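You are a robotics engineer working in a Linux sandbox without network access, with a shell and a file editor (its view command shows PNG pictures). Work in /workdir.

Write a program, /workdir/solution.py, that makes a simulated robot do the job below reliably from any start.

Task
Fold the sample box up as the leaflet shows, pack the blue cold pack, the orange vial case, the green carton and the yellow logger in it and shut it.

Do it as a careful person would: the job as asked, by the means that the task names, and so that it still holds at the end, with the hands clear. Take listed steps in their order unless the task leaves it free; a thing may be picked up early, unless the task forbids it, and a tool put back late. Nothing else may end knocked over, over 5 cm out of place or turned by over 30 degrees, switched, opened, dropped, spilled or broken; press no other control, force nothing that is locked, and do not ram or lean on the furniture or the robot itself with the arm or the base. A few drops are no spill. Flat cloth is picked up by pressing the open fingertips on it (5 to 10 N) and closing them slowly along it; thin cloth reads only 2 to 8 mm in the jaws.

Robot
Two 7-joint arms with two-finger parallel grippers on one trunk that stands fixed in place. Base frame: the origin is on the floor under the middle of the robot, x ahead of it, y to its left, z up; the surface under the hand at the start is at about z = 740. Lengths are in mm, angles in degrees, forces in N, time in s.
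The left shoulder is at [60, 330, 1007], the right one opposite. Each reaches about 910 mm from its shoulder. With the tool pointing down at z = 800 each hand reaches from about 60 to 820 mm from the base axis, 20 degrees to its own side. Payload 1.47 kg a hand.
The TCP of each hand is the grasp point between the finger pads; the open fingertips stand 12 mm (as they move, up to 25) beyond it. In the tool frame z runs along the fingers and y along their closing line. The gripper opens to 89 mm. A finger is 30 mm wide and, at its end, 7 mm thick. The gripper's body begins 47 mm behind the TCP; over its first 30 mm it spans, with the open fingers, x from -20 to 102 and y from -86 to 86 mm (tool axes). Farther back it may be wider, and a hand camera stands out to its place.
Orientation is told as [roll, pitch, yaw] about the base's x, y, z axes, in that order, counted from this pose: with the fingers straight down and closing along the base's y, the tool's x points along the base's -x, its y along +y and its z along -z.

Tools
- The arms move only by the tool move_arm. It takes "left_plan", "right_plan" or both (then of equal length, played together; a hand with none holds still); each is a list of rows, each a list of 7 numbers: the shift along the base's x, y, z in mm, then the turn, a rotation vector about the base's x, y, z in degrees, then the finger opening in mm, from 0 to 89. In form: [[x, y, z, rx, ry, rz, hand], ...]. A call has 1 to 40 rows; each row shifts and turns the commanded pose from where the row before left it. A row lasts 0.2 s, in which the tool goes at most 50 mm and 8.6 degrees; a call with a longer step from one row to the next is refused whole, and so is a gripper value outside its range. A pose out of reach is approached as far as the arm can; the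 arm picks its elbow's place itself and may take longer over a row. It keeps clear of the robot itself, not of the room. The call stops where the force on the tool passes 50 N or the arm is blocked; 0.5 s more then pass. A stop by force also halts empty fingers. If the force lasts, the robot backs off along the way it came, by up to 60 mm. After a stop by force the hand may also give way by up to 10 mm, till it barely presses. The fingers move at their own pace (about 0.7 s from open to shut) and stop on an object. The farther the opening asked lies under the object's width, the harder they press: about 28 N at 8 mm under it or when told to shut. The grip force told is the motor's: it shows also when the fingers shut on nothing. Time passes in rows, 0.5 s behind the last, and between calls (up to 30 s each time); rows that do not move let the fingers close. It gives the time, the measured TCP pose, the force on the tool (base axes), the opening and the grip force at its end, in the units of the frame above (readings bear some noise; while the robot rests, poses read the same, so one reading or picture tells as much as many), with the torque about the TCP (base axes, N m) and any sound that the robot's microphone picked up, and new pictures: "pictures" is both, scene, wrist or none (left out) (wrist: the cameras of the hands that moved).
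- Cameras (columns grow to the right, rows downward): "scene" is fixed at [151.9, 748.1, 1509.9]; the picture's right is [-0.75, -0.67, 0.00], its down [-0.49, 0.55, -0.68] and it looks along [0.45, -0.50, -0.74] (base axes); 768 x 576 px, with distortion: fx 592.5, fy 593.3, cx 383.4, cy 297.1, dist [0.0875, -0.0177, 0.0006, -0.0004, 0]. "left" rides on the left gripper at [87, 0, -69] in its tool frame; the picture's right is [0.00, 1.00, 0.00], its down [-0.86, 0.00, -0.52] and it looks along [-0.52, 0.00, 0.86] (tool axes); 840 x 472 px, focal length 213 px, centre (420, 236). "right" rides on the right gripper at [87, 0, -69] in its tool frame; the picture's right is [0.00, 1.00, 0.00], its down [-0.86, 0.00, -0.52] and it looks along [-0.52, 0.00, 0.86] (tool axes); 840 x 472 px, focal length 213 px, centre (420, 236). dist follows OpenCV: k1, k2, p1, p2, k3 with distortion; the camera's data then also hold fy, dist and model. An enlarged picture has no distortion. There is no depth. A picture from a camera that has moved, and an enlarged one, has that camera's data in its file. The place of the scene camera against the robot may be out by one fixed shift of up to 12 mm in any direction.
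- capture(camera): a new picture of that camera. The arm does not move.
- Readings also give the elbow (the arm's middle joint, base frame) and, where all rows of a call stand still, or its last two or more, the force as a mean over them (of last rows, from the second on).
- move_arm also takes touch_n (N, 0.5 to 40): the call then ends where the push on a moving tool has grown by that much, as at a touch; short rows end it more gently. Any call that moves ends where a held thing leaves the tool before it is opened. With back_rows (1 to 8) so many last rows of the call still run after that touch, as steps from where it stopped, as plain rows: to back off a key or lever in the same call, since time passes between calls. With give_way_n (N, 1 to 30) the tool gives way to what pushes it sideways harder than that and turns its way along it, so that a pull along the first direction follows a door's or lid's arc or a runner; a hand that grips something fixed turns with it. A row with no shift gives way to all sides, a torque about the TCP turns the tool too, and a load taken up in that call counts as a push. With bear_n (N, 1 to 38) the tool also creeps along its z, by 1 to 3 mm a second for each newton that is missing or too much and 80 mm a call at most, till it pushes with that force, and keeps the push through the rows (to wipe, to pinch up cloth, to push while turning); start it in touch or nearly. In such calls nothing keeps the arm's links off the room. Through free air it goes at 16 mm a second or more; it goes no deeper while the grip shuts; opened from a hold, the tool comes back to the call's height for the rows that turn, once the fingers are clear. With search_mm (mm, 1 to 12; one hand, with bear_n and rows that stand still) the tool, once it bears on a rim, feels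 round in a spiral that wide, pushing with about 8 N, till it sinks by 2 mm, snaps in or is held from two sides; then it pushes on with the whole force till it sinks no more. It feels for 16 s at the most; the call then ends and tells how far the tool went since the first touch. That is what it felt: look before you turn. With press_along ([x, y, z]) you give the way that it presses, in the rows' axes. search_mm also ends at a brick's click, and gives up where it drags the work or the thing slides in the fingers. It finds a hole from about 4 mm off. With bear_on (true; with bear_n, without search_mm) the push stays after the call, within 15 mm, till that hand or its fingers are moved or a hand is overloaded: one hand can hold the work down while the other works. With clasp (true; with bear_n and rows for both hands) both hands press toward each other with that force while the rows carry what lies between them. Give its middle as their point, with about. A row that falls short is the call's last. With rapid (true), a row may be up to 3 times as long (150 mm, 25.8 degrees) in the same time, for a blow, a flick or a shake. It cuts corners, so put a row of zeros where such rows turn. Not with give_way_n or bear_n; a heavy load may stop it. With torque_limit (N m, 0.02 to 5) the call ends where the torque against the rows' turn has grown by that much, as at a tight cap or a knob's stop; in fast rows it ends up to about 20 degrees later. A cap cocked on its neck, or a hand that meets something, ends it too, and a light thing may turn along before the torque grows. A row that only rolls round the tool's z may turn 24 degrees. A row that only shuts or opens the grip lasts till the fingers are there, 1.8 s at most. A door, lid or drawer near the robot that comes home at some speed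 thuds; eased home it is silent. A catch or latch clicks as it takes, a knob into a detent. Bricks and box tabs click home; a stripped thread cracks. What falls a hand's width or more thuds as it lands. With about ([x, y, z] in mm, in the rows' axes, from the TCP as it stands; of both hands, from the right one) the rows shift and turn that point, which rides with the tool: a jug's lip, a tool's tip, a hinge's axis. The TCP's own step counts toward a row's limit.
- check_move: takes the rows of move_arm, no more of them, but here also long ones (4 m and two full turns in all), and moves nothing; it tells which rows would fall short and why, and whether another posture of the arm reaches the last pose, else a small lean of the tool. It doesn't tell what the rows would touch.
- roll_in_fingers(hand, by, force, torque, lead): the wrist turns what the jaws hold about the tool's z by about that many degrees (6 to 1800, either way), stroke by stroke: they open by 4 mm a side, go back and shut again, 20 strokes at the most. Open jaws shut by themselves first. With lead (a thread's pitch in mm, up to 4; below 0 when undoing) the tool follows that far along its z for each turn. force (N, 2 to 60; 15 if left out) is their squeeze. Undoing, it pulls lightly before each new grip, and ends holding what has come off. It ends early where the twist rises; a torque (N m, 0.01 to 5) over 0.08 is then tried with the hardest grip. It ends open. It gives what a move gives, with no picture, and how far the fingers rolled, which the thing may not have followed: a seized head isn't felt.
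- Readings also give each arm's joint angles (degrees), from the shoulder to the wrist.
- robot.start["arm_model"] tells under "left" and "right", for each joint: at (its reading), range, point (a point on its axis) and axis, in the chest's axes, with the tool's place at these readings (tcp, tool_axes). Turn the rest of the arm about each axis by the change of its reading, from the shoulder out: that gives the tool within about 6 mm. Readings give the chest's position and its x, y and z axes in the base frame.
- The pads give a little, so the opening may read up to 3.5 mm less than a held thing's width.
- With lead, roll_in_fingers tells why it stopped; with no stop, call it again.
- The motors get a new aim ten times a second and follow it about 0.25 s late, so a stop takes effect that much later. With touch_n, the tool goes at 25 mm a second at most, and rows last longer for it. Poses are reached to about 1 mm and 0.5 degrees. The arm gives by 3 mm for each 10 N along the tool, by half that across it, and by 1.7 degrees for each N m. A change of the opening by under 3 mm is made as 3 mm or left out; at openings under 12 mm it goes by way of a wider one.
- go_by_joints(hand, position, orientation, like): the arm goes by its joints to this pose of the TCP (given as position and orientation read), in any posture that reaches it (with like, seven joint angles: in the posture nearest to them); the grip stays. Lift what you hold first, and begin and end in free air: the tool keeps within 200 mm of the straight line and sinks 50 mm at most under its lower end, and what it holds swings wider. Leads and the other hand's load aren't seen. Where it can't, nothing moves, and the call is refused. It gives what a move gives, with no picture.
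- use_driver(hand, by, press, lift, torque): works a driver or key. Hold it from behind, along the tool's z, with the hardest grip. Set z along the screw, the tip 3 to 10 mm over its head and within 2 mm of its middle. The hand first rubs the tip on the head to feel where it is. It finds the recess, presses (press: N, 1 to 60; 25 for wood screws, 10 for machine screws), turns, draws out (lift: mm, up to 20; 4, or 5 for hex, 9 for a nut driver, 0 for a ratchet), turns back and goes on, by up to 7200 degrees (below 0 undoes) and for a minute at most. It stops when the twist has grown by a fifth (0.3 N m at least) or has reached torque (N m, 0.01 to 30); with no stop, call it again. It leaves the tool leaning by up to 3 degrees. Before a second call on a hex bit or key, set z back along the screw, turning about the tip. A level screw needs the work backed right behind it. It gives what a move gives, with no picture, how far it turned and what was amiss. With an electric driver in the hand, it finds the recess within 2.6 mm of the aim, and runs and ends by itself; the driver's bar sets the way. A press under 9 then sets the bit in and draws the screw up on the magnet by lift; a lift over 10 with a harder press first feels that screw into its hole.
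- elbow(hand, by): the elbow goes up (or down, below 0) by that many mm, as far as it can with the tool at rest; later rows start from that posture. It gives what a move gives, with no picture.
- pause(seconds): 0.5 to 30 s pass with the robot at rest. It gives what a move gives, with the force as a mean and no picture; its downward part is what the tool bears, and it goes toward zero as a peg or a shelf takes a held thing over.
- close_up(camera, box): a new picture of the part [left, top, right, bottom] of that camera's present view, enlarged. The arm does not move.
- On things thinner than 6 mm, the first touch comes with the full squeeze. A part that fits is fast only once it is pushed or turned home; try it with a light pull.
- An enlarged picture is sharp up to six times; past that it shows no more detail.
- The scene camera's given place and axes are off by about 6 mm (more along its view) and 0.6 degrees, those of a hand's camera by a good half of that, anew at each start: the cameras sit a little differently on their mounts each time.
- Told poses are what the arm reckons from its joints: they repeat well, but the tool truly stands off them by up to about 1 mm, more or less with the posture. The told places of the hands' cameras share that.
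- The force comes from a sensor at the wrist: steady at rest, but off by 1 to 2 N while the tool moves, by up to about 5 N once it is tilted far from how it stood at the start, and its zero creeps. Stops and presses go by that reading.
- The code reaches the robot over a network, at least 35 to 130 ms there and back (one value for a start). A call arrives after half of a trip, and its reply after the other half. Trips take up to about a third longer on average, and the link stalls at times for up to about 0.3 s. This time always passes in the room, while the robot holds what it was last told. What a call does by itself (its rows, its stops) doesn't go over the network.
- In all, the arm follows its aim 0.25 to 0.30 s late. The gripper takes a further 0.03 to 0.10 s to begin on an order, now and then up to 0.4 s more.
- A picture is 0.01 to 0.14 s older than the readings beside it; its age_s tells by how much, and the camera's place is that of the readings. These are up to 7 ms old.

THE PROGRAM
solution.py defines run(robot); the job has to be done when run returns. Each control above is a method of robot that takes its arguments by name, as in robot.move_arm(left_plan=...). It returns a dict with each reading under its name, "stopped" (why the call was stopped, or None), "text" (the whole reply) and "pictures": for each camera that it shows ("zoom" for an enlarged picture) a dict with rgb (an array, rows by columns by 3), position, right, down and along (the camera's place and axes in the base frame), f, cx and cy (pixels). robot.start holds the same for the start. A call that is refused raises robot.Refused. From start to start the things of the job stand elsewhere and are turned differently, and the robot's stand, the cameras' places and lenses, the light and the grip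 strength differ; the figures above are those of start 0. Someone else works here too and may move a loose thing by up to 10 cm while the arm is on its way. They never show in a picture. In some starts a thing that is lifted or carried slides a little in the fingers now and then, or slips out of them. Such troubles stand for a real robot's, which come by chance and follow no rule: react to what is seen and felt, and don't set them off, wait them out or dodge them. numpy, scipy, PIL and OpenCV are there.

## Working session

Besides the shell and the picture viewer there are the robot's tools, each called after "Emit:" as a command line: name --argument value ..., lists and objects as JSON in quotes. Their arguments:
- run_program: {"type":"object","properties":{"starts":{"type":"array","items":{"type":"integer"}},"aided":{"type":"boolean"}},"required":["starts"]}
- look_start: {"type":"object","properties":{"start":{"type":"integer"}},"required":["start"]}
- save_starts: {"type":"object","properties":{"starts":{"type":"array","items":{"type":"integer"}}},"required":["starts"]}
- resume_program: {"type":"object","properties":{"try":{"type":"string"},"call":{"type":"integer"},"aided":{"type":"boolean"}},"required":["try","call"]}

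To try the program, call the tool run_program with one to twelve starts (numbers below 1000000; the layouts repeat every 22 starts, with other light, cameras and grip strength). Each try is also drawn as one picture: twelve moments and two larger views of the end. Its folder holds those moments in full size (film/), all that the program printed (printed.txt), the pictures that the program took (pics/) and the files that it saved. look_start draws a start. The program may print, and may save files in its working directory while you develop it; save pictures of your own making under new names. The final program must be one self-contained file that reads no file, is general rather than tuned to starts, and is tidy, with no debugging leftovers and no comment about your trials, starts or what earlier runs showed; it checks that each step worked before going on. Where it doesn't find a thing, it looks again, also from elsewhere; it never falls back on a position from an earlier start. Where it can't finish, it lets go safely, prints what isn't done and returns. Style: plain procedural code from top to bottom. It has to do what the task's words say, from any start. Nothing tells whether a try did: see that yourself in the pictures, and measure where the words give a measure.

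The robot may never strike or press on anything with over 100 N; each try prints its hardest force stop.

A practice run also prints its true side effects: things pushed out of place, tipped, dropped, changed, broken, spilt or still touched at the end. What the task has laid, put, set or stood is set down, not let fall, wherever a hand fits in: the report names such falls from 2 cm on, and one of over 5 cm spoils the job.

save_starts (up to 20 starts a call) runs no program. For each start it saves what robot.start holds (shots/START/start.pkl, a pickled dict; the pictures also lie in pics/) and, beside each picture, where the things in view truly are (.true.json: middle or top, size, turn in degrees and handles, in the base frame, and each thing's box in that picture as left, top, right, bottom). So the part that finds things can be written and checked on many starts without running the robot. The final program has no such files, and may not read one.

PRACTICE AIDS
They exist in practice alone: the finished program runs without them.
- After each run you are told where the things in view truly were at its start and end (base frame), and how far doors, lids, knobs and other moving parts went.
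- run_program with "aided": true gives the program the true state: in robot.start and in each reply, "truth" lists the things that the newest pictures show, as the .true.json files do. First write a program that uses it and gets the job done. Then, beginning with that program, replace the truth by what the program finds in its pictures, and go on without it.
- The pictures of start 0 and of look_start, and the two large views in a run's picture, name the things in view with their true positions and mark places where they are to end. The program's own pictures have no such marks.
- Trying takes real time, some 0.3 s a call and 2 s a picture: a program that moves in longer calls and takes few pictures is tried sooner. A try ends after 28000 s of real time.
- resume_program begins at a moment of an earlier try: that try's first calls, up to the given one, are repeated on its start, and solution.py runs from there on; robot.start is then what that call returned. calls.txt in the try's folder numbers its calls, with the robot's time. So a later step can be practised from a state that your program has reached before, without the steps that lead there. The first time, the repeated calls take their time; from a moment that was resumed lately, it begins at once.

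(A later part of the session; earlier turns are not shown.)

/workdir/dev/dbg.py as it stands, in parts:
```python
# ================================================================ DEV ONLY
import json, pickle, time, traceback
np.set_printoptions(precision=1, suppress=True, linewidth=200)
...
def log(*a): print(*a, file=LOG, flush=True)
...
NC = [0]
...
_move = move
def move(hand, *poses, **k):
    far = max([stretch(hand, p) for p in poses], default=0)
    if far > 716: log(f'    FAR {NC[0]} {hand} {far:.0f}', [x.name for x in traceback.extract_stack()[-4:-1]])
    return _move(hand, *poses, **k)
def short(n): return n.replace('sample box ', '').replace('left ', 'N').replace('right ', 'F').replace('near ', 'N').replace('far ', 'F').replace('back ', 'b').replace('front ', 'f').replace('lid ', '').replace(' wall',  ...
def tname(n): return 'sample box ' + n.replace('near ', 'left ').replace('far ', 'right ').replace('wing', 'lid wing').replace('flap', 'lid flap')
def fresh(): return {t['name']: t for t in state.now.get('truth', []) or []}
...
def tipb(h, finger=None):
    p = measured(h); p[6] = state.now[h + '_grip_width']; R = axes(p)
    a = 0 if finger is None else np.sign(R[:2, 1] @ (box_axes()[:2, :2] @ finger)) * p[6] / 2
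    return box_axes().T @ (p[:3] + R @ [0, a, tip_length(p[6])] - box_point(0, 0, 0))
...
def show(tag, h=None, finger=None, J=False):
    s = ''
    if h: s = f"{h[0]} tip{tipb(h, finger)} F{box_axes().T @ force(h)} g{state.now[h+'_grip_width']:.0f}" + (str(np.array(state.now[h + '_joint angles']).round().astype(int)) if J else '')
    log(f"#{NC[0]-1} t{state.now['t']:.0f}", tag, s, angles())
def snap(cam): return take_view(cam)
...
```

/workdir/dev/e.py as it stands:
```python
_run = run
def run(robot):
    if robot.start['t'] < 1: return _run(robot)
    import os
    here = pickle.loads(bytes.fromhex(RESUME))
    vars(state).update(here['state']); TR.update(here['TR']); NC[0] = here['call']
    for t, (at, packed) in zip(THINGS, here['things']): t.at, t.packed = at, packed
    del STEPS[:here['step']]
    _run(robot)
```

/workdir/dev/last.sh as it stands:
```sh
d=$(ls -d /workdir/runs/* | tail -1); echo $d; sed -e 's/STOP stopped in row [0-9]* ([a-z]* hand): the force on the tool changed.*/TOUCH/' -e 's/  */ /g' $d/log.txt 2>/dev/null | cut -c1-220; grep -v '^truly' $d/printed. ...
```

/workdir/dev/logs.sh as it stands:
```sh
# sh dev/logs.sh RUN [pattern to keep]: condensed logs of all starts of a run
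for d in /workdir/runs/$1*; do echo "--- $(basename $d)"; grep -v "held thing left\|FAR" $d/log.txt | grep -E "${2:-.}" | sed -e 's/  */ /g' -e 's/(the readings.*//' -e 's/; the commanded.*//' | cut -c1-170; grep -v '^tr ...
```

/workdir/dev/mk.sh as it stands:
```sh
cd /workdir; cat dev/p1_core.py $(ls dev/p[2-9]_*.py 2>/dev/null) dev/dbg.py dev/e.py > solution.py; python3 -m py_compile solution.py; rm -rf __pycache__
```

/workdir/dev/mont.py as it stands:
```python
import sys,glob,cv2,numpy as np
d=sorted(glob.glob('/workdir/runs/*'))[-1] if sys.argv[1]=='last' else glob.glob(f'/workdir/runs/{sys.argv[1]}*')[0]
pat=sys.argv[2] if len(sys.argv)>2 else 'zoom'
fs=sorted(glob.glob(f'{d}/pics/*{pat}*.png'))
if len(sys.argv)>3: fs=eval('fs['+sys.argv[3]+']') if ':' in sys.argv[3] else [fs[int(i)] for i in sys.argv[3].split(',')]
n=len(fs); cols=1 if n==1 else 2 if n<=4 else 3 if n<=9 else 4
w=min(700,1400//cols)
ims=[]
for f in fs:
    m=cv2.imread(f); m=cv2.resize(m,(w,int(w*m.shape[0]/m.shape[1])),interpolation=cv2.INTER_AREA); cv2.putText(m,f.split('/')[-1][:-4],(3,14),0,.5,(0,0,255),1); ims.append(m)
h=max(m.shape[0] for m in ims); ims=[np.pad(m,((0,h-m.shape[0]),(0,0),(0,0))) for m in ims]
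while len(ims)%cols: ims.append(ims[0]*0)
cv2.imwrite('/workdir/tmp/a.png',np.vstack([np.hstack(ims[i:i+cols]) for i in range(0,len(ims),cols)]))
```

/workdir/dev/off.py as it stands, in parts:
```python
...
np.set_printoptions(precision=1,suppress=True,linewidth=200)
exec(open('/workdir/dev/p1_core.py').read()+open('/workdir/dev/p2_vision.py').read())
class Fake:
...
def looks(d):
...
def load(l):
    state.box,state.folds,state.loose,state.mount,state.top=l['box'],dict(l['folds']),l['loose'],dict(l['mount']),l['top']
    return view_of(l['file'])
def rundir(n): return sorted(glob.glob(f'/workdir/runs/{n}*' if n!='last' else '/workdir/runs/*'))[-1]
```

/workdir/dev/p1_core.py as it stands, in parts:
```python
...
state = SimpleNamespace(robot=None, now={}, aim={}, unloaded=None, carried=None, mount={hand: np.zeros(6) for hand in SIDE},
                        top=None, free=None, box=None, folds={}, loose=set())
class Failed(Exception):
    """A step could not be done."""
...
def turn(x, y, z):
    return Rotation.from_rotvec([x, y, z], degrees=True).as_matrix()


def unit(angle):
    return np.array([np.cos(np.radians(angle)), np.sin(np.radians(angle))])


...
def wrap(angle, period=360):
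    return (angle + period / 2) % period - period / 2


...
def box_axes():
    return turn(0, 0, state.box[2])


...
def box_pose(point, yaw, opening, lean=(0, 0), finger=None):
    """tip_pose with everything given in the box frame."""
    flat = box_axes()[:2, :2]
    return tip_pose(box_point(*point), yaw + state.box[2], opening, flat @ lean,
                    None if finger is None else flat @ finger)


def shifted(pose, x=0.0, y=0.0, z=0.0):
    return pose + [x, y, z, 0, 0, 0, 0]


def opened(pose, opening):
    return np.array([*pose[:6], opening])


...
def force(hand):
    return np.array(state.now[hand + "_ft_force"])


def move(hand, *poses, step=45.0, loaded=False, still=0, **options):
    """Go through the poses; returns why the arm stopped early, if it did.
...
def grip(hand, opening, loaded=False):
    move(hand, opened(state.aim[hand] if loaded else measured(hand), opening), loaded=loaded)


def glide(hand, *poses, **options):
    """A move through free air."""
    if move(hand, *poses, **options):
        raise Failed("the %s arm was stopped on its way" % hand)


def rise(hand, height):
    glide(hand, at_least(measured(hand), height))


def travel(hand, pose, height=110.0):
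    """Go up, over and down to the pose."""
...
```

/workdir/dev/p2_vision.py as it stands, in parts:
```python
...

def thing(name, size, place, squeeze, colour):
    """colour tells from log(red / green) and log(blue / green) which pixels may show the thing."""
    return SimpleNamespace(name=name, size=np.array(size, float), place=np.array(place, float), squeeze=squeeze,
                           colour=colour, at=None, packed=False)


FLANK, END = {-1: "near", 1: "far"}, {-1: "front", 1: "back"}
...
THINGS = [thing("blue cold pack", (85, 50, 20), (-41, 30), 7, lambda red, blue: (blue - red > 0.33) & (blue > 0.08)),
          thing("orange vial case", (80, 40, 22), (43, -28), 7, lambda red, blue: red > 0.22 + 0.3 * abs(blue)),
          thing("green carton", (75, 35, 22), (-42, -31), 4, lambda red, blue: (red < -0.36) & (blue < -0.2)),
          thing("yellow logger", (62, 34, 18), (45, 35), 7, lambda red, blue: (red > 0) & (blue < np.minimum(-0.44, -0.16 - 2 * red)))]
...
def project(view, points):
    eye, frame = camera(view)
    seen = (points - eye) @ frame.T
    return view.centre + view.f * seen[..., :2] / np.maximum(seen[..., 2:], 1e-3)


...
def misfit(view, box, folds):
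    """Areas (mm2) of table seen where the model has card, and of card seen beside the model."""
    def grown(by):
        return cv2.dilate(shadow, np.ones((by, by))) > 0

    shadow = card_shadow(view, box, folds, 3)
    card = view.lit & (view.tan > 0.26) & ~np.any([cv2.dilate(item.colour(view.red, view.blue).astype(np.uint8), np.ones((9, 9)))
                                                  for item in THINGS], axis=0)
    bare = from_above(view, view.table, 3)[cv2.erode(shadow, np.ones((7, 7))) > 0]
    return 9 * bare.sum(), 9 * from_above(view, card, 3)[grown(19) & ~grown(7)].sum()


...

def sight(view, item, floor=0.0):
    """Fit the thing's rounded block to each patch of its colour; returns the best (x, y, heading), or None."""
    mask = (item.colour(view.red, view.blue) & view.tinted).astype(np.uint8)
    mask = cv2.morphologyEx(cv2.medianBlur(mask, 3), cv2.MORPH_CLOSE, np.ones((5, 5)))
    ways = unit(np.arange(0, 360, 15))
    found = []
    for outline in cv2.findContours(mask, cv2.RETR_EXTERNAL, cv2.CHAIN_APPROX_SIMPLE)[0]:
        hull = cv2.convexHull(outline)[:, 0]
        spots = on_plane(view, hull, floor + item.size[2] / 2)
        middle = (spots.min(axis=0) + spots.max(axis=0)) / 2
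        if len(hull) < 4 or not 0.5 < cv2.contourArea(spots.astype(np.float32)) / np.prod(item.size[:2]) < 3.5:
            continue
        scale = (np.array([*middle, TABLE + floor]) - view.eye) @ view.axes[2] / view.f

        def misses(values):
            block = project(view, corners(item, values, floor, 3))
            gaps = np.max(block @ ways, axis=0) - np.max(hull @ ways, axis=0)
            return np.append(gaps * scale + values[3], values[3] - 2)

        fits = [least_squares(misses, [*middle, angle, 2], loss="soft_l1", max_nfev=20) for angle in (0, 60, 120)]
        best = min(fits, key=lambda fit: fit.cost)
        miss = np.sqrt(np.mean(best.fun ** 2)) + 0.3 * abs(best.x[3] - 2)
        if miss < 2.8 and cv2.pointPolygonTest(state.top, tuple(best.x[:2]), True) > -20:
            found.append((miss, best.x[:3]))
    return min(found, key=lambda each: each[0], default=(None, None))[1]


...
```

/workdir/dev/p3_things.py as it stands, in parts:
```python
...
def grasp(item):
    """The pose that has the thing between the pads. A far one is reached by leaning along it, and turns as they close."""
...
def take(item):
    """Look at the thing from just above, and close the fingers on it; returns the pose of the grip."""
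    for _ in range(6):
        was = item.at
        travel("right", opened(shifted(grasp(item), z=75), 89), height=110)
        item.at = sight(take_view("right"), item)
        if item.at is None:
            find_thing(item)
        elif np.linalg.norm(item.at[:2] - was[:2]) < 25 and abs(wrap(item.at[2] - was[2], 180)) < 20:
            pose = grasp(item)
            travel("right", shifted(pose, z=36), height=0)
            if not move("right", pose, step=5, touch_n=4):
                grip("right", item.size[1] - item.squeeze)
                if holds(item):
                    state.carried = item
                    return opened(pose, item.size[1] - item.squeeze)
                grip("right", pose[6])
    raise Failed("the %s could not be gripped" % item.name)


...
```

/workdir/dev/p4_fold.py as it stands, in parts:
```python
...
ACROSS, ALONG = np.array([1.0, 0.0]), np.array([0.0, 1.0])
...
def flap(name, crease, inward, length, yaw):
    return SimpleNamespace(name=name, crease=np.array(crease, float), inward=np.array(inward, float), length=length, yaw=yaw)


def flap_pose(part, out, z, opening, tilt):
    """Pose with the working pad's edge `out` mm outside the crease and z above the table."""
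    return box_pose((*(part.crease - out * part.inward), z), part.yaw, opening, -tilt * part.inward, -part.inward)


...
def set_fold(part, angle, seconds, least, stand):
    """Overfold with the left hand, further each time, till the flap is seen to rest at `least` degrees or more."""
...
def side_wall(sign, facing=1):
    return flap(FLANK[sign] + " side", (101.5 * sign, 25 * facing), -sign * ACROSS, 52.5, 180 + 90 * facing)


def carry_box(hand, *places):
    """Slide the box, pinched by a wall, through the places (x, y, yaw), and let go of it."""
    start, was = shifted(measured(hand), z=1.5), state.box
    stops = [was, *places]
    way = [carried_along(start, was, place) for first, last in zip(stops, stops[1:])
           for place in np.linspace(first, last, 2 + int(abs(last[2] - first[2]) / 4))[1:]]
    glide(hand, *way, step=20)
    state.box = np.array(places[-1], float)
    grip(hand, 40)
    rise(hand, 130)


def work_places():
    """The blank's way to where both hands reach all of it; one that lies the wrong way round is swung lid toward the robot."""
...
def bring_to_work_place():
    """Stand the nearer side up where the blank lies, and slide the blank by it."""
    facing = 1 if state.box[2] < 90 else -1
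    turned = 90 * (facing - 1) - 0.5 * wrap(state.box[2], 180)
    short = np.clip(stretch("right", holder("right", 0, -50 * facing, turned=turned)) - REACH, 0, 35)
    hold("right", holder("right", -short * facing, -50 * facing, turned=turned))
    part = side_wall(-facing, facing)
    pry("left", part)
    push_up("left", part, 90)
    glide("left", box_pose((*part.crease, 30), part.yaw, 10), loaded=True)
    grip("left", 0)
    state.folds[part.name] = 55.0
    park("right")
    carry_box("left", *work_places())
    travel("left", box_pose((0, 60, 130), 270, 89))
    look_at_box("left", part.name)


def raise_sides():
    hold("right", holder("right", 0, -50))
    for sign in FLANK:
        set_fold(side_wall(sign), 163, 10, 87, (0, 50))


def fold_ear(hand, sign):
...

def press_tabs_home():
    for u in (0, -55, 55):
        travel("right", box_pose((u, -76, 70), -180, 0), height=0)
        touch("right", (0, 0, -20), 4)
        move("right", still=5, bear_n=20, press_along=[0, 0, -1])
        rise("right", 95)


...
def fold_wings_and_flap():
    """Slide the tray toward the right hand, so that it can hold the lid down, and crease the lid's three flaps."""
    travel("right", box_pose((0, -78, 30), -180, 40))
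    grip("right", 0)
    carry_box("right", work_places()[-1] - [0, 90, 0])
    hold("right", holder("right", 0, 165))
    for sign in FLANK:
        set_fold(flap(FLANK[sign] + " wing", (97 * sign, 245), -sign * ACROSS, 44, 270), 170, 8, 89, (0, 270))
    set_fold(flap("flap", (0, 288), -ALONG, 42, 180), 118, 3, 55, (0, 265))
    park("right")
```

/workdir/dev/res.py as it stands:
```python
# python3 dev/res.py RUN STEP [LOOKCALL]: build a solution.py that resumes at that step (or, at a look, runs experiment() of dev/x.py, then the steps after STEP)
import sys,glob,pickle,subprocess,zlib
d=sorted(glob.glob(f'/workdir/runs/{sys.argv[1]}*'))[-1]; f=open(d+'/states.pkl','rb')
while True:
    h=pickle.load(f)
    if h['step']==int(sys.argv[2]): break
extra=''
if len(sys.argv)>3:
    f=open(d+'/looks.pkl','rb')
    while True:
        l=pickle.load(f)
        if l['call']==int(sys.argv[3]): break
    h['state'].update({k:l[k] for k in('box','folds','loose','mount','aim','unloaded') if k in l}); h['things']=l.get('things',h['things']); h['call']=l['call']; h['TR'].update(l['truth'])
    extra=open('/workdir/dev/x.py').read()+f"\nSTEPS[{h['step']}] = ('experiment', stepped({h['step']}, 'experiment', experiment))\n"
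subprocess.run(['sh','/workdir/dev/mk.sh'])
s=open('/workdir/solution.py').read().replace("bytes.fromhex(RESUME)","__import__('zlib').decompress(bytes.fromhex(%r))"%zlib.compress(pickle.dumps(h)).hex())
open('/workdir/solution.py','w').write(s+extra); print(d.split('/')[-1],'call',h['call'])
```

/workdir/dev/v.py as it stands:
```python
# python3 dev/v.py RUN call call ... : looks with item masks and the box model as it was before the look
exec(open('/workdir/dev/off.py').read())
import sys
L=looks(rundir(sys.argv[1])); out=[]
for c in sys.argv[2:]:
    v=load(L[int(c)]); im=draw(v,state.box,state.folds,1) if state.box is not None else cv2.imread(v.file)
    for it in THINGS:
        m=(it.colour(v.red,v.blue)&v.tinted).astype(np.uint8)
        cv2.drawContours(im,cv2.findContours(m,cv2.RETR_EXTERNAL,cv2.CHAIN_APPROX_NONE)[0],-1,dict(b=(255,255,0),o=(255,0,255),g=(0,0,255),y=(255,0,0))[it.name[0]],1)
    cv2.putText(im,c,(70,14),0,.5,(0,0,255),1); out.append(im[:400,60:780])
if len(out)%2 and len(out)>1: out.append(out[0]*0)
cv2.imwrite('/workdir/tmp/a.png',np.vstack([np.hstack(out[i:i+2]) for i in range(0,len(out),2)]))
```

```bash
cd /workdir && grep "look#1[012]" runs/045_start2/log.txt | cut -c1-100; cat > dev/x.py <<'E'
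def experiment():
    state.aim['right'][6] = 60
    part = flap("front wall", (0, -81.5), ALONG, 111, -180)
    outline = np.array([[0, 0], [7, 0], [13, 11]]) @ turn(0, 0, 25)[:2, :2].T
    def leading(crease, angle, radius):
        along, normal = unit(180 - angle), unit(270 - angle)
        v, z = crease + radius * along + (1.5 + np.max(-outline @ normal)) * normal
        return box_pose((0, v, z), -180, 55, -25 * ALONG, ALONG)
    rising = [leading(np.array([-81.5, 1.5]), angle, 92) for angle in np.linspace(35, 90, 8)]
    curling = [leading(np.array([-80.0, 54.5]), angle, 39) for angle in np.linspace(100, 180, 9)]
    travel("right", shifted(rising[0], *(box_axes() @ [0, -25, 0])), height=150)
    glide("right", *rising, *curling); show('curl', 'right', ALONG)
    for z, opening, tilt in ((36, 45, 25), (33, 41, 12), (31, 36, 0), (23, 30, 0), (18, 29, 0), (12, 26, 0), (12, 20, 0), (12, 14, 0), (12, 0, 0)):
        move("right", flap_pose(part, 1.0 if opening else -3.5, z, opening, tilt), loaded=True, step=4)
        if z < 24: snap('right'); show('roll %.0fN' % state.now['right_finger_force'], 'right', ALONG)
    raise Failed('end')
E
python3 dev/res.py 045_start2 5 118; sed -n 123,127p runs/045_start2/calls.txt
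```

```text
  look#103 r ok n235/276 a[0 0] err[0.8 0.2 0.3] FS90/87 NfE-32/-33 NS89/88
  look#110 r ok n175/217 a[0 0] err[0.7 0.4 0.1] FS87/87 NS91/88
  look#118 r ok n155/216 a[0 0] err[ 0.6 -1.   0.2] FS87/87 NS90/88
045_start2 call 118
123 274.7 s move_arm
124 279.4 s move_arm
125 290.0 s pause
126 291.8 s move_arm
127 293.6 s move_arm
```

Emit:
resume_program --try "045_start2" --call 126 --aided true

```text
start 2: the program ran to its end; ended at 318 s after 21 calls; force stops 0; side effects: none; picture: runs/046_start2/film.png
truly, at the start (base frame, mm): sample box middle [575.0, 99.0, 741.0], turned 14.0 degrees; blue cold pack middle [610.0, -240.0, 750.0], turned -127.0 degrees; sample box inside top [575.0, 101.0, 743.0], turned 14.0 degrees; orange vial case middle [466.0, -117.0, 751.0], turned 153.0 degrees; green carton middle [722.0, -162.0, 751.0], turned -172.0 degrees; yellow logger middle [777.0, -251.0, 749.0], turned -8.0 degrees; sample box left back ear middle [425.0, 173.0, 741.0], turned to 0.0 degrees (shut 90.0, open 0.0); sample box left side middle [451.0, 69.0, 741.0], turned to 0.0 degrees (shut 90.0, open 0.0); sample box back wall middle [550.0, 204.0, 741.0], turned to -0.0 degrees (shut 90.0, open 0.0); sample box left lid wing middle [410.0, 280.0, 741.0], turned to 0.0 degrees (shut 90.0, open 0.0); sample box lid middle [525.0, 304.0, 741.0], turned to -0.0 degrees (shut 90.0, open 0.0); sample box left front ear middle [477.0, -36.0, 741.0], turned to -0.0 degrees (shut 90.0, open 0.0); sample box front wall middle [601.0, -6.0, 741.0], turned to -0.0 degrees (shut 90.0, open 0.0); sample box wall top middle [609.0, -35.0, 741.0], turned to -0.0 degrees (shut 90.0, open 0.0); sample box right back ear middle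 [674.0, 234.0, 741.0], turned to 0.0 degrees (shut 90.0, open 0.0); sample box lid flap middle [501.0, 400.0, 741.0], turned to 0.0 degrees (shut 90.0, open 0.0)
truly, at the end (base frame, mm): sample box middle [547.0, 229.0, 742.0], turned 0.0 degrees; blue cold pack middle [610.0, -240.0, 750.0], turned -127.0 degrees; sample box inside top [547.0, 231.0, 743.0], turned 0.0 degrees; orange vial case middle [466.0, -117.0, 751.0], turned 153.0 degrees; green carton middle [722.0, -162.0, 751.0], turned -172.0 degrees; yellow logger middle [736.0, -259.0, 749.0], turned -14.0 degrees; sample box inner wall middle [547.0, 140.0, 803.0], turned to 40.5 degrees (shut 90.0, open 0.0); sample box wall top middle [547.0, 116.0, 787.0], turned to 56.7 degrees (shut 90.0, open 0.0); sample box left back ear middle [474.0, 307.0, 768.0], turned to 90.5 degrees (shut 90.0, open 0.0); sample box front wall middle [547.0, 131.0, 763.0], turned to 52.0 degrees (shut 90.0, open 0.0); sample box right back ear middle [620.0, 307.0, 770.0], turned to 90.6 degrees (shut 90.0, open 0.0); sample box right front ear middle [620.0, 150.0, 770.0], turned to 88.3 degrees (shut 90.0, open 0.0); sample box left front ear middle [474.0, 150.0, 768.0], turned to 89.4 degrees (shut 90.0, open 0.0); sample box back wall middle [546.0, 337.0, 741.0], turned to -0.0 degrees (shut 90.0, open 0.0); sample box left side middle [445.0, 229.0, 768.0], turned to 89.2 degrees (shut 90.0, open 0.0); sample box right side middle [649.0, 229.0, 768.0], turned to 86.9 degrees (shut 90.0, open 0.0)
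truly, parts that move: sample box left back ear turns from 90 (shut) to 0 (open) degrees: 0 at the start, -61.2 to 158.6 on the way, 90.5 at the end; sample box left side turns from 90 (shut) to 0 (open) degrees: 0 at the start, 0 to 155.5 on the way, 89.2 at the end; sample box back wall turns from 90 (shut) to 0 (open) degrees: -0 at the start, -0 to 0.2 on the way, -0 at the end; sample box left lid wing turns from 90 (shut) to 0 (open) degrees: 0 at the start, 0 to 0 on the way, 0 at the end; sample box lid turns from 90 (shut) to 0 (open) degrees: -0 at the start, -0 to -0 on the way, -0 at the end; sample box left front ear turns from 90 (shut) to 0 (open) degrees: -0 at the start, -61.2 to 159.7 on the way, 89.4 at the end; sample box front wall turns from 90 (shut) to 0 (open) degrees: -0 at the start, -0 to 90.6 on the way, 52 at the end; sample box wall top turns from 90 (shut) to 0 (open) degrees: -0 at the start, -1.4 to 98.3 on the way, 56.7 at the end
Stopped: end. Not done: experiment; fold the lid's wings and flap; raise the back wall; pack the things; shut the lid.
```

```bash
cd /workdir && sh dev/last.sh; python3 dev/mont.py last right -4:
```

```text
/workdir/runs/046_start2
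#120 t298 curl r tip[ 1.7 -38.7 62.7] F[ 0.7 -1. 4.3] g56 f91 inner12 NbE91 NfE93 NS88 FbE91 FfE93 FS87 top68
#125 t303 roll 4N r tip[ 3.4 -52.5 31.8] F[-1.3 -6.3 10.3] g32 f91 inner36 NbE91 NfE93 NS90 FbE91 FfE93 FS90 top98
#127 t305 roll 6N r tip[ 4. -53.7 27.4] F[-0.7 -7.5 11.6] g31 f91 inner42 NbE91 NfE93 NS90 FbE91 FfE93 FS90 top98
#129 t307 roll 6N r tip[ 4.1 -56.4 20.9] F[ 0.7 -5.7 8.8] g28 f90 inner52 NbE91 NfE92 NS90 FbE91 FfE92 FS90 top98
#131 t308 roll 11N r tip[ 4. -61.6 19.4] F[ 0.8 -4. 7.9] g23 f90 inner61 NbE91 NfE91 NS90 FbE91 FfE91 FS90 top97
#133 t310 roll 23N r tip[ 4.1 -63.7 19.5] F[ 2.2 -3.2 7.4] g21 f89 inner65 NbE91 NfE90 NS90 FbE91 FfE90 FS90 top95
#135 t311 roll 25N r tip[ 3.7 -64.8 19.5] F[3. 0.4 5.5] g20 f89 inner72 NbE91 NfE90 NS90 FbE91 FfE90 FS90 top91
FAILED experiment:1182 end
 FAR 139 right 716 ['run', 'run', 'let_go']
Stopped: end. Not done: experiment; fold the lid's wings and flap; raise the back wall; pack the things; shut the lid.
```

View /workdir/tmp/a.png

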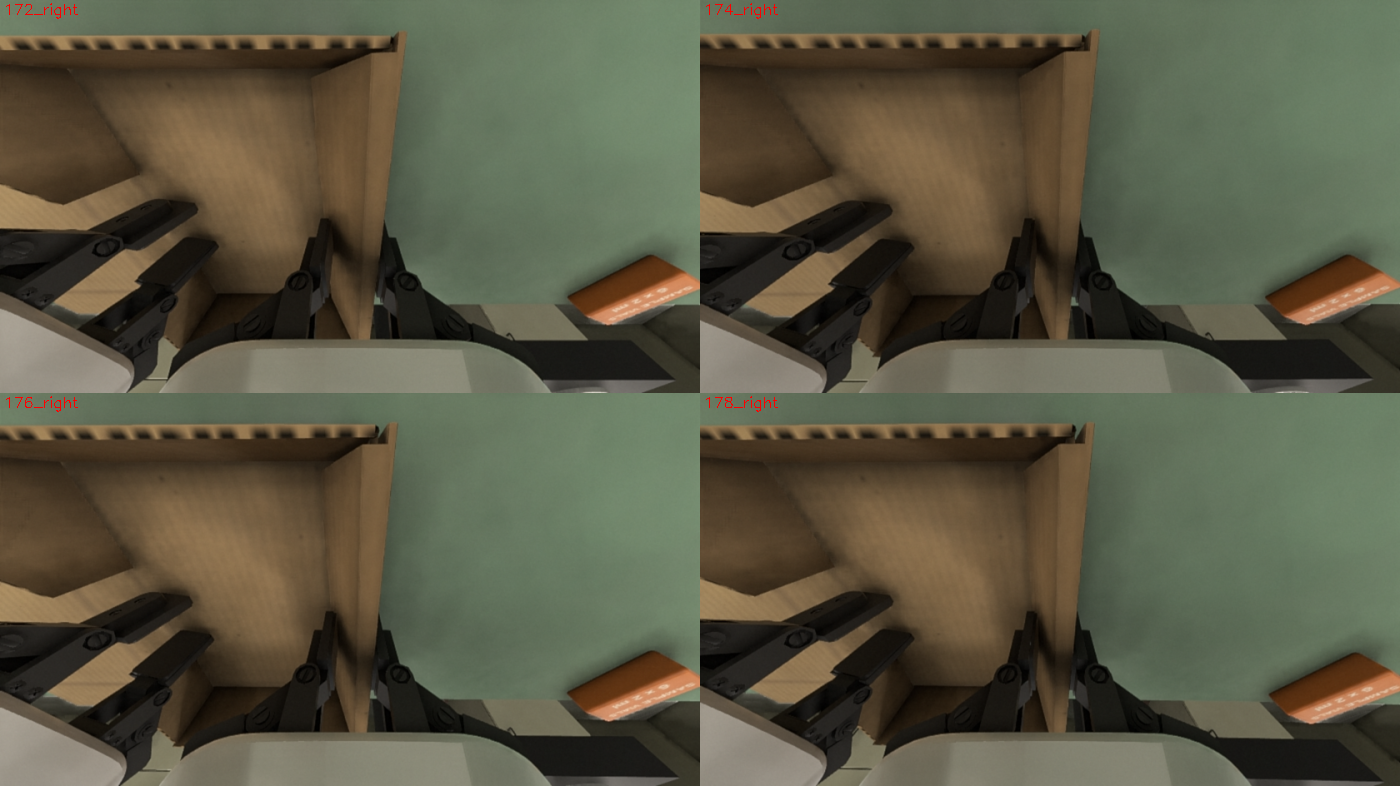

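```bash
cd /workdir && python3 - <<'E'
s=open('dev/p4_fold.py').read()
old=s[s.index("    for z, opening, tilt in ((36, 45, 25)"):s.index("def press_tabs_home")]
new='''    for z, opening, tilt in ((36, 45, 25), (33, 41, 12), (31, 36, 0), (23, 30, 0), (12, 29, 0)):
        move("right", flap_pose(part, 1, z, opening, tilt), loaded=True, step=4)
    for attempt in range(4):
        for out, z, opening in ((1, -attempt, 26), (1, 8, 18), (-3.5, 8, 0)):
            move("right", flap_pose(part, out, z, opening, 0), loaded=True, step=4, still=2)
        if state.now["right_grip_width"] < 13:
            grip("right", 30)
            rise("right", 100)
            return
    raise Failed("the inner wall would not go home")


'''
s=s.replace(old,new)
s=s.replace('''    """Slide the box, pinched by a wall, through the places (x, y, yaw), and let go of it."""''','''    """Slide the box, pinched by a wall, through the places (x, y, yaw)."""''')
s=s.replace('''    state.box = np.array(places[-1], float)
    grip(hand, 40)
    rise(hand, 130)
''','''    state.box = np.array(places[-1], float)
''')
s=s.replace('''    carry_box("left", *work_places())
''','''    carry_box("left", *work_places())
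    glide("left", box_pose((*(part.crease - 22 * part.inward), 30), part.yaw, 64), step=6, still=2)
''')
s=s.replace('''    carry_box("right", work_places()[-1] - [0, 90, 0])
''','''    carry_box("right", work_places()[-1] - [0, 90, 0])
    grip("right", 40)
''')
s=s.replace('''        set_fold(side_wall(sign), 163, 10, 87, (0, 50))
''','''        set_fold(side_wall(sign), 163, 10, 87, (0, 50))
        state.folds[FLANK[sign] + " front ear"] = state.folds[FLANK[sign] + " back ear"]
''')
open('dev/p4_fold.py','w').write(s)
E
cat > tmp/t.py <<'E'
exec(open('/workdir/dev/off.py').read())
out=[]
for run,c in (('045_start9',18),('045_start0',16)):
    L=looks(rundir(run)); v=load(L[c]); t=L[c]['truth']['green carton']
    p=project(v,np.array(t['centre'])).astype(int); sl=np.s_[max(0,p[1]-60):p[1]+60,p[0]-60:p[0]+60]
    im=cv2.imread(v.file)[sl]
    f=lambda a,lo,hi: cv2.applyColorMap(np.clip((a[sl]-lo)/(hi-lo)*255,0,255).astype(np.uint8),cv2.COLORMAP_JET)
    out.append(cv2.resize(np.hstack([im,f(v.red,-0.5,0),f(v.blue,-0.4,0.1)]),(1440,480),interpolation=cv2.INTER_NEAREST))
    print(v.red[p[1]-40:p[1]+50:6,p[0]-24:p[0]+30:6].round(2)*100)
cv2.imwrite('/workdir/tmp/a.png',np.vstack(out))
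E
python3 tmp/t.py | head -16
```

```text
[[-30. -63. -60. -61. -57. -54. -50. -38. -18.]
 [-45. -53. -55. -59. -60. -59. -59. -44. -17.]
 [-45. -70. -10. -17. -78. -76. -73. -55. -18.]
 [-34. -79.  -7. -15. -80. -12. -39. -64. -17.]
 [-25. -79.  -9. -18. -83. -11. -15. -65. -17.]
 [-21. -75. -40.  -7. -76. -24. -14. -58. -17.]
 [-19. -67. -45.  -9. -68. -23. -18. -51. -17.]
 [-18. -56. -28. -20. -55. -44. -17. -44. -19.]
 [-17. -47. -42.  -7. -39. -20. -17. -37. -20.]
 [-18. -39. -48. -12. -25. -27. -11. -34. -21.]
 [-19. -30. -44.  -9. -24. -28. -11. -30. -23.]
 [-19. -24. -41.  -9. -19. -30. -11. -24. -27.]
 [-18. -20. -38.  -8. -10. -31. -29. -28. -26.]
 [-18. -18. -36. -33. -31. -30. -28. -29. -26.]
 [-18. -18. -23. -22. -20. -18. -18. -17. -18.]]Traceback (most recent call last):
  File "/workdir/tmp/t.py", line 4, in <module>
    L=looks(rundir(run)); v=load(L[c]); t=L[c]['truth']['green carton']
                                 ~^^^
KeyError: 16
```

View /workdir/tmp/a.png

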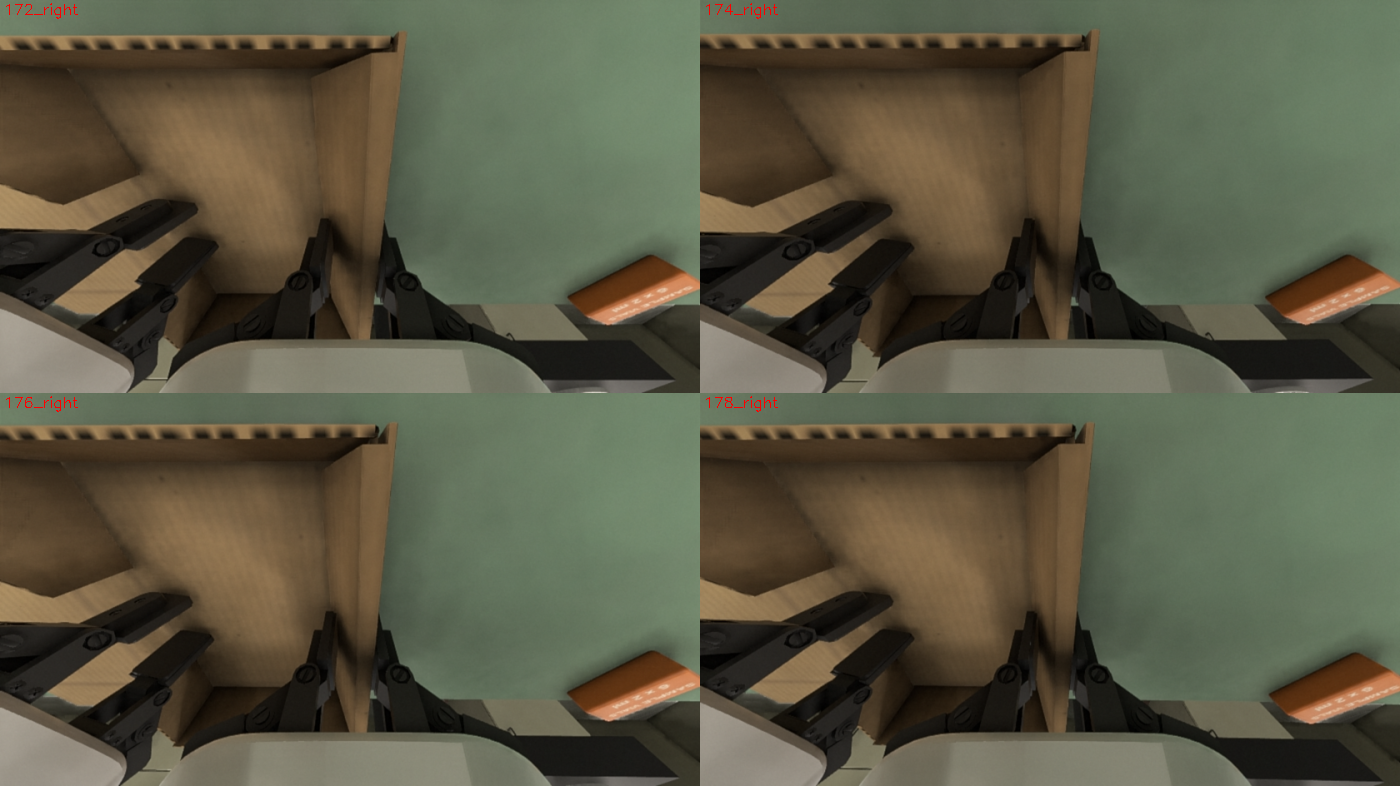

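```bash
cd /workdir && python3 - <<'E'
s=open('dev/p2_vision.py').read()
s=s.replace('''def thing(name, size, place, squeeze, colour):
    """colour tells from log(red / green) and log(blue / green) which pixels may show the thing."""
    return SimpleNamespace(name=name, size=np.array(size, float), place=np.array(place, float), squeeze=squeeze,
                           colour=colour, at=None, packed=False)''','''def thing(name, size, place, squeeze, *colours):
    """Each colour tells from log(red / green) and log(blue / green) which pixels may show the thing; a second one is for glare."""
    return SimpleNamespace(name=name, size=np.array(size, float), place=np.array(place, float), squeeze=squeeze,
                           colours=colours, at=None, packed=False)''')
s=s.replace("4, lambda red, blue: (red < -0.36) & (blue < -0.2)),","4, lambda red, blue: (red < -0.36) & (blue < -0.2),\n                lambda red, blue: (red < -0.265) & (blue < -0.14)),")
s=s.replace("cv2.dilate(item.colour(view.red","cv2.dilate(item.colours[0](view.red")
old=s[s.index("def sight("):s.index("        hull = cv2.convexHull(outline)")]
new='''def patches(view, item):
    """Outlines of all that has the thing's colour."""
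    for colour in item.colours:
        mask = (colour(view.red, view.blue) & view.tinted).astype(np.uint8)
        mask = cv2.morphologyEx(cv2.medianBlur(mask, 3), cv2.MORPH_CLOSE, np.ones((5, 5)))
        yield from cv2.findContours(mask, cv2.RETR_EXTERNAL, cv2.CHAIN_APPROX_SIMPLE)[0]


def sight(view, item, floor=0.0):
    """Fit the thing's rounded block to each patch of its colour; returns the best (x, y, heading), or None."""
    ways = unit(np.arange(0, 360, 15))
    found = []
    for outline in patches(view, item):
'''
s=s.replace(old,new)
open('dev/p2_vision.py','w').write(s)
s=open('dev/p3_things.py').read()
s=s.replace('''    for _ in range(6):
        was = item.at
        travel("right", opened(shifted(grasp(item), z=75), 89), height=110)
''','''    for attempt in range(7):
        was = item.at
        travel("right", opened(shifted(grasp(item), *(min(attempt, 2) * 20 * unit(137 * attempt)), 75 + 6 * attempt), 89))
''')
open('dev/p3_things.py','w').write(s)
s=open('dev/v.py').read().replace("it.colour(","it.colours[-1](");open('dev/v.py','w').write(s)
E
cat > tmp/t.py <<'E'
exec(open('/workdir/dev/off.py').read())
it=THINGS[2]
for run in ('045_start9','045_start0','045_start2'):
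    L=looks(rundir(run)); top=[l['top'] for l in L.values() if l['top'] is not None][0]; mount=list(L.values())[-1]['mount']
    for c,l in L.items():
        if l['hand']=='right' and c<30 and 'green carton' in l['truth']:
            v=load(l); state.top=top; state.mount=mount; t=l['truth']['green carton']; o=[]
            for cs in (it.colours[:1],it.colours[1:]):
                keep=it.colours; it.colours=cs; at=sight(v,it); it.colours=keep
                o.append(None if at is None else np.r_[at[:2]-t['centre'][:2],wrap(at[2]-t['yaw'],180)])
            print(run,c,*o)
E
python3 tmp/t.py; grep -n "STOP\|look" runs/045_start0/log.txt | sed -n 1,9p | cut -c1-160; sed -n 42,66p runs/045_start0/calls.txt | tr '\n' ';'
```

```text
045_start9 11 [ 0.7  1.6 -0.2] [ 1.   1.4 -0.1]
045_start9 13 None [ 0.7  1.4 -0.2]
045_start9 15 [1.4 1.7 0.8] [1.5 1.7 0.8]
045_start9 18 None [-0.   1.3  0.3]
045_start9 20 [ 1.   1.2 -0.1] [ 1.1  1.3 -0. ]
045_start9 22 None [-0.2  1.4  0.3]
045_start9 24 [ 0.9  1.5 -0.3] [ 1.2  1.  -0.3]
045_start9 26 None [0.2 1.2 0.3]
045_start9 28 [ 1.1  1.4 -0.1] [1.5 1.1 0.2]
045_start0 11 None [-0.6  1.5 -0.5]
045_start0 13 [-0.6  1.8 -0.3] [-0.8  1.9  0.2]
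045_start0 15 None [-0.8  1.3 -0.8]
045_start0 18 None None
045_start0 28 None None
045_start2 11 [ 0.1  0.6 -0.7] [ 0.7 -0.  -0.1]
045_start2 13 [ 0.5  0.1 -0.6] [ 0.3  0.2 -0.4]
045_start2 15 [ 1.  -0.5 -0.3] [ 1.6 -0.1 -0.7]
045_start2 18 [-0.8 -1.3  0.2] [-1.  -1.2  0.4]
045_start2 28 None None
10:  look#38 r ok n249/251 a[82  0] err[-0.9  1.4  0.2] 
12:  look#44 l ok n225/236 a[0 0] err[-1.   0.3 -0.2] 
13:    STOP 50 stopped in row 4 (right hand): the arm was blocked; the commanded pose is now the measured one
14:    STOP 51 stopped in row 1 (right hand): the held thing left the tool; the commanded pose is now the measured one
15:  look#53 l ok n215/245 a[0 0] err[-1.6  0.2 -0.4] 
16:  look#61 l ok n195/223 a[0 5] err[-0.9  0.3  0.1] 
19:    STOP 70 stopped in row 3 (right hand): the held thing left the tool; the commanded pose is now the measured one
20:  look#76 l ok n234/244 a[0 0] err[ 0.3 -0.1  0.1] NS50/50
22:  look#78 r ok n248/254 a[90  0] err[-0.5  1.3  0.1] NS50/50
42 85.3 s move_arm;43 88.1 s move_arm;44 88.2 s capture;45 90.4 s move_arm;46 92.2 s move_arm;47 94.6 s move_arm;48 97.9 s move_arm;49 99.1 s move_arm;50 101.0 s move_arm;51 102.4 s move_arm;52 103.5 s move_arm;53 103.6 s capture;54 105.1 s move_arm;55 106.9 s move_arm;56 109.4 s move_arm;57 112.6 s move_arm;58 113.8 s move_arm;59 115.4 s move_arm;60 116.6 s move_arm;61 116.7 s capture;62 118.2 s move_arm;63 120.0 s move_arm;64 122.3 s move_arm;65 125.5 s move_arm;66 126.7 s move_arm;
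```

```bash
cd /workdir && python3 - <<'E'
s=open('dev/dbg.py').read()
s=s.replace("    return _move(hand, *poses, **k)\n","""    r = _move(hand, *poses, **k)
    f = sys._getframe(1)
    if f.f_code.co_name == 'pry' and k.get('still') == 3:
        L = f.f_locals; part = L['part']; t = tipb(hand, -part.inward); F = L['free'] - force(hand)
        log(f"    pry{L['attempt']} {short(part.name)} #{NC[0]-1} out{(part.crease - t[:2]) @ part.inward:.1f} z{t[2]:.1f} push{F @ L['inward']:.1f} up{F[2]:.1f}", [f"{x['now']:.0f}" for n, x in fresh().items() if n == tname(part.name)])
    return r
""").replace("import json, pickle, time, traceback","import json, pickle, time, traceback, sys")
open('dev/dbg.py','w').write(s)
E
sh dev/mk.sh
```

```text
(no output)
```

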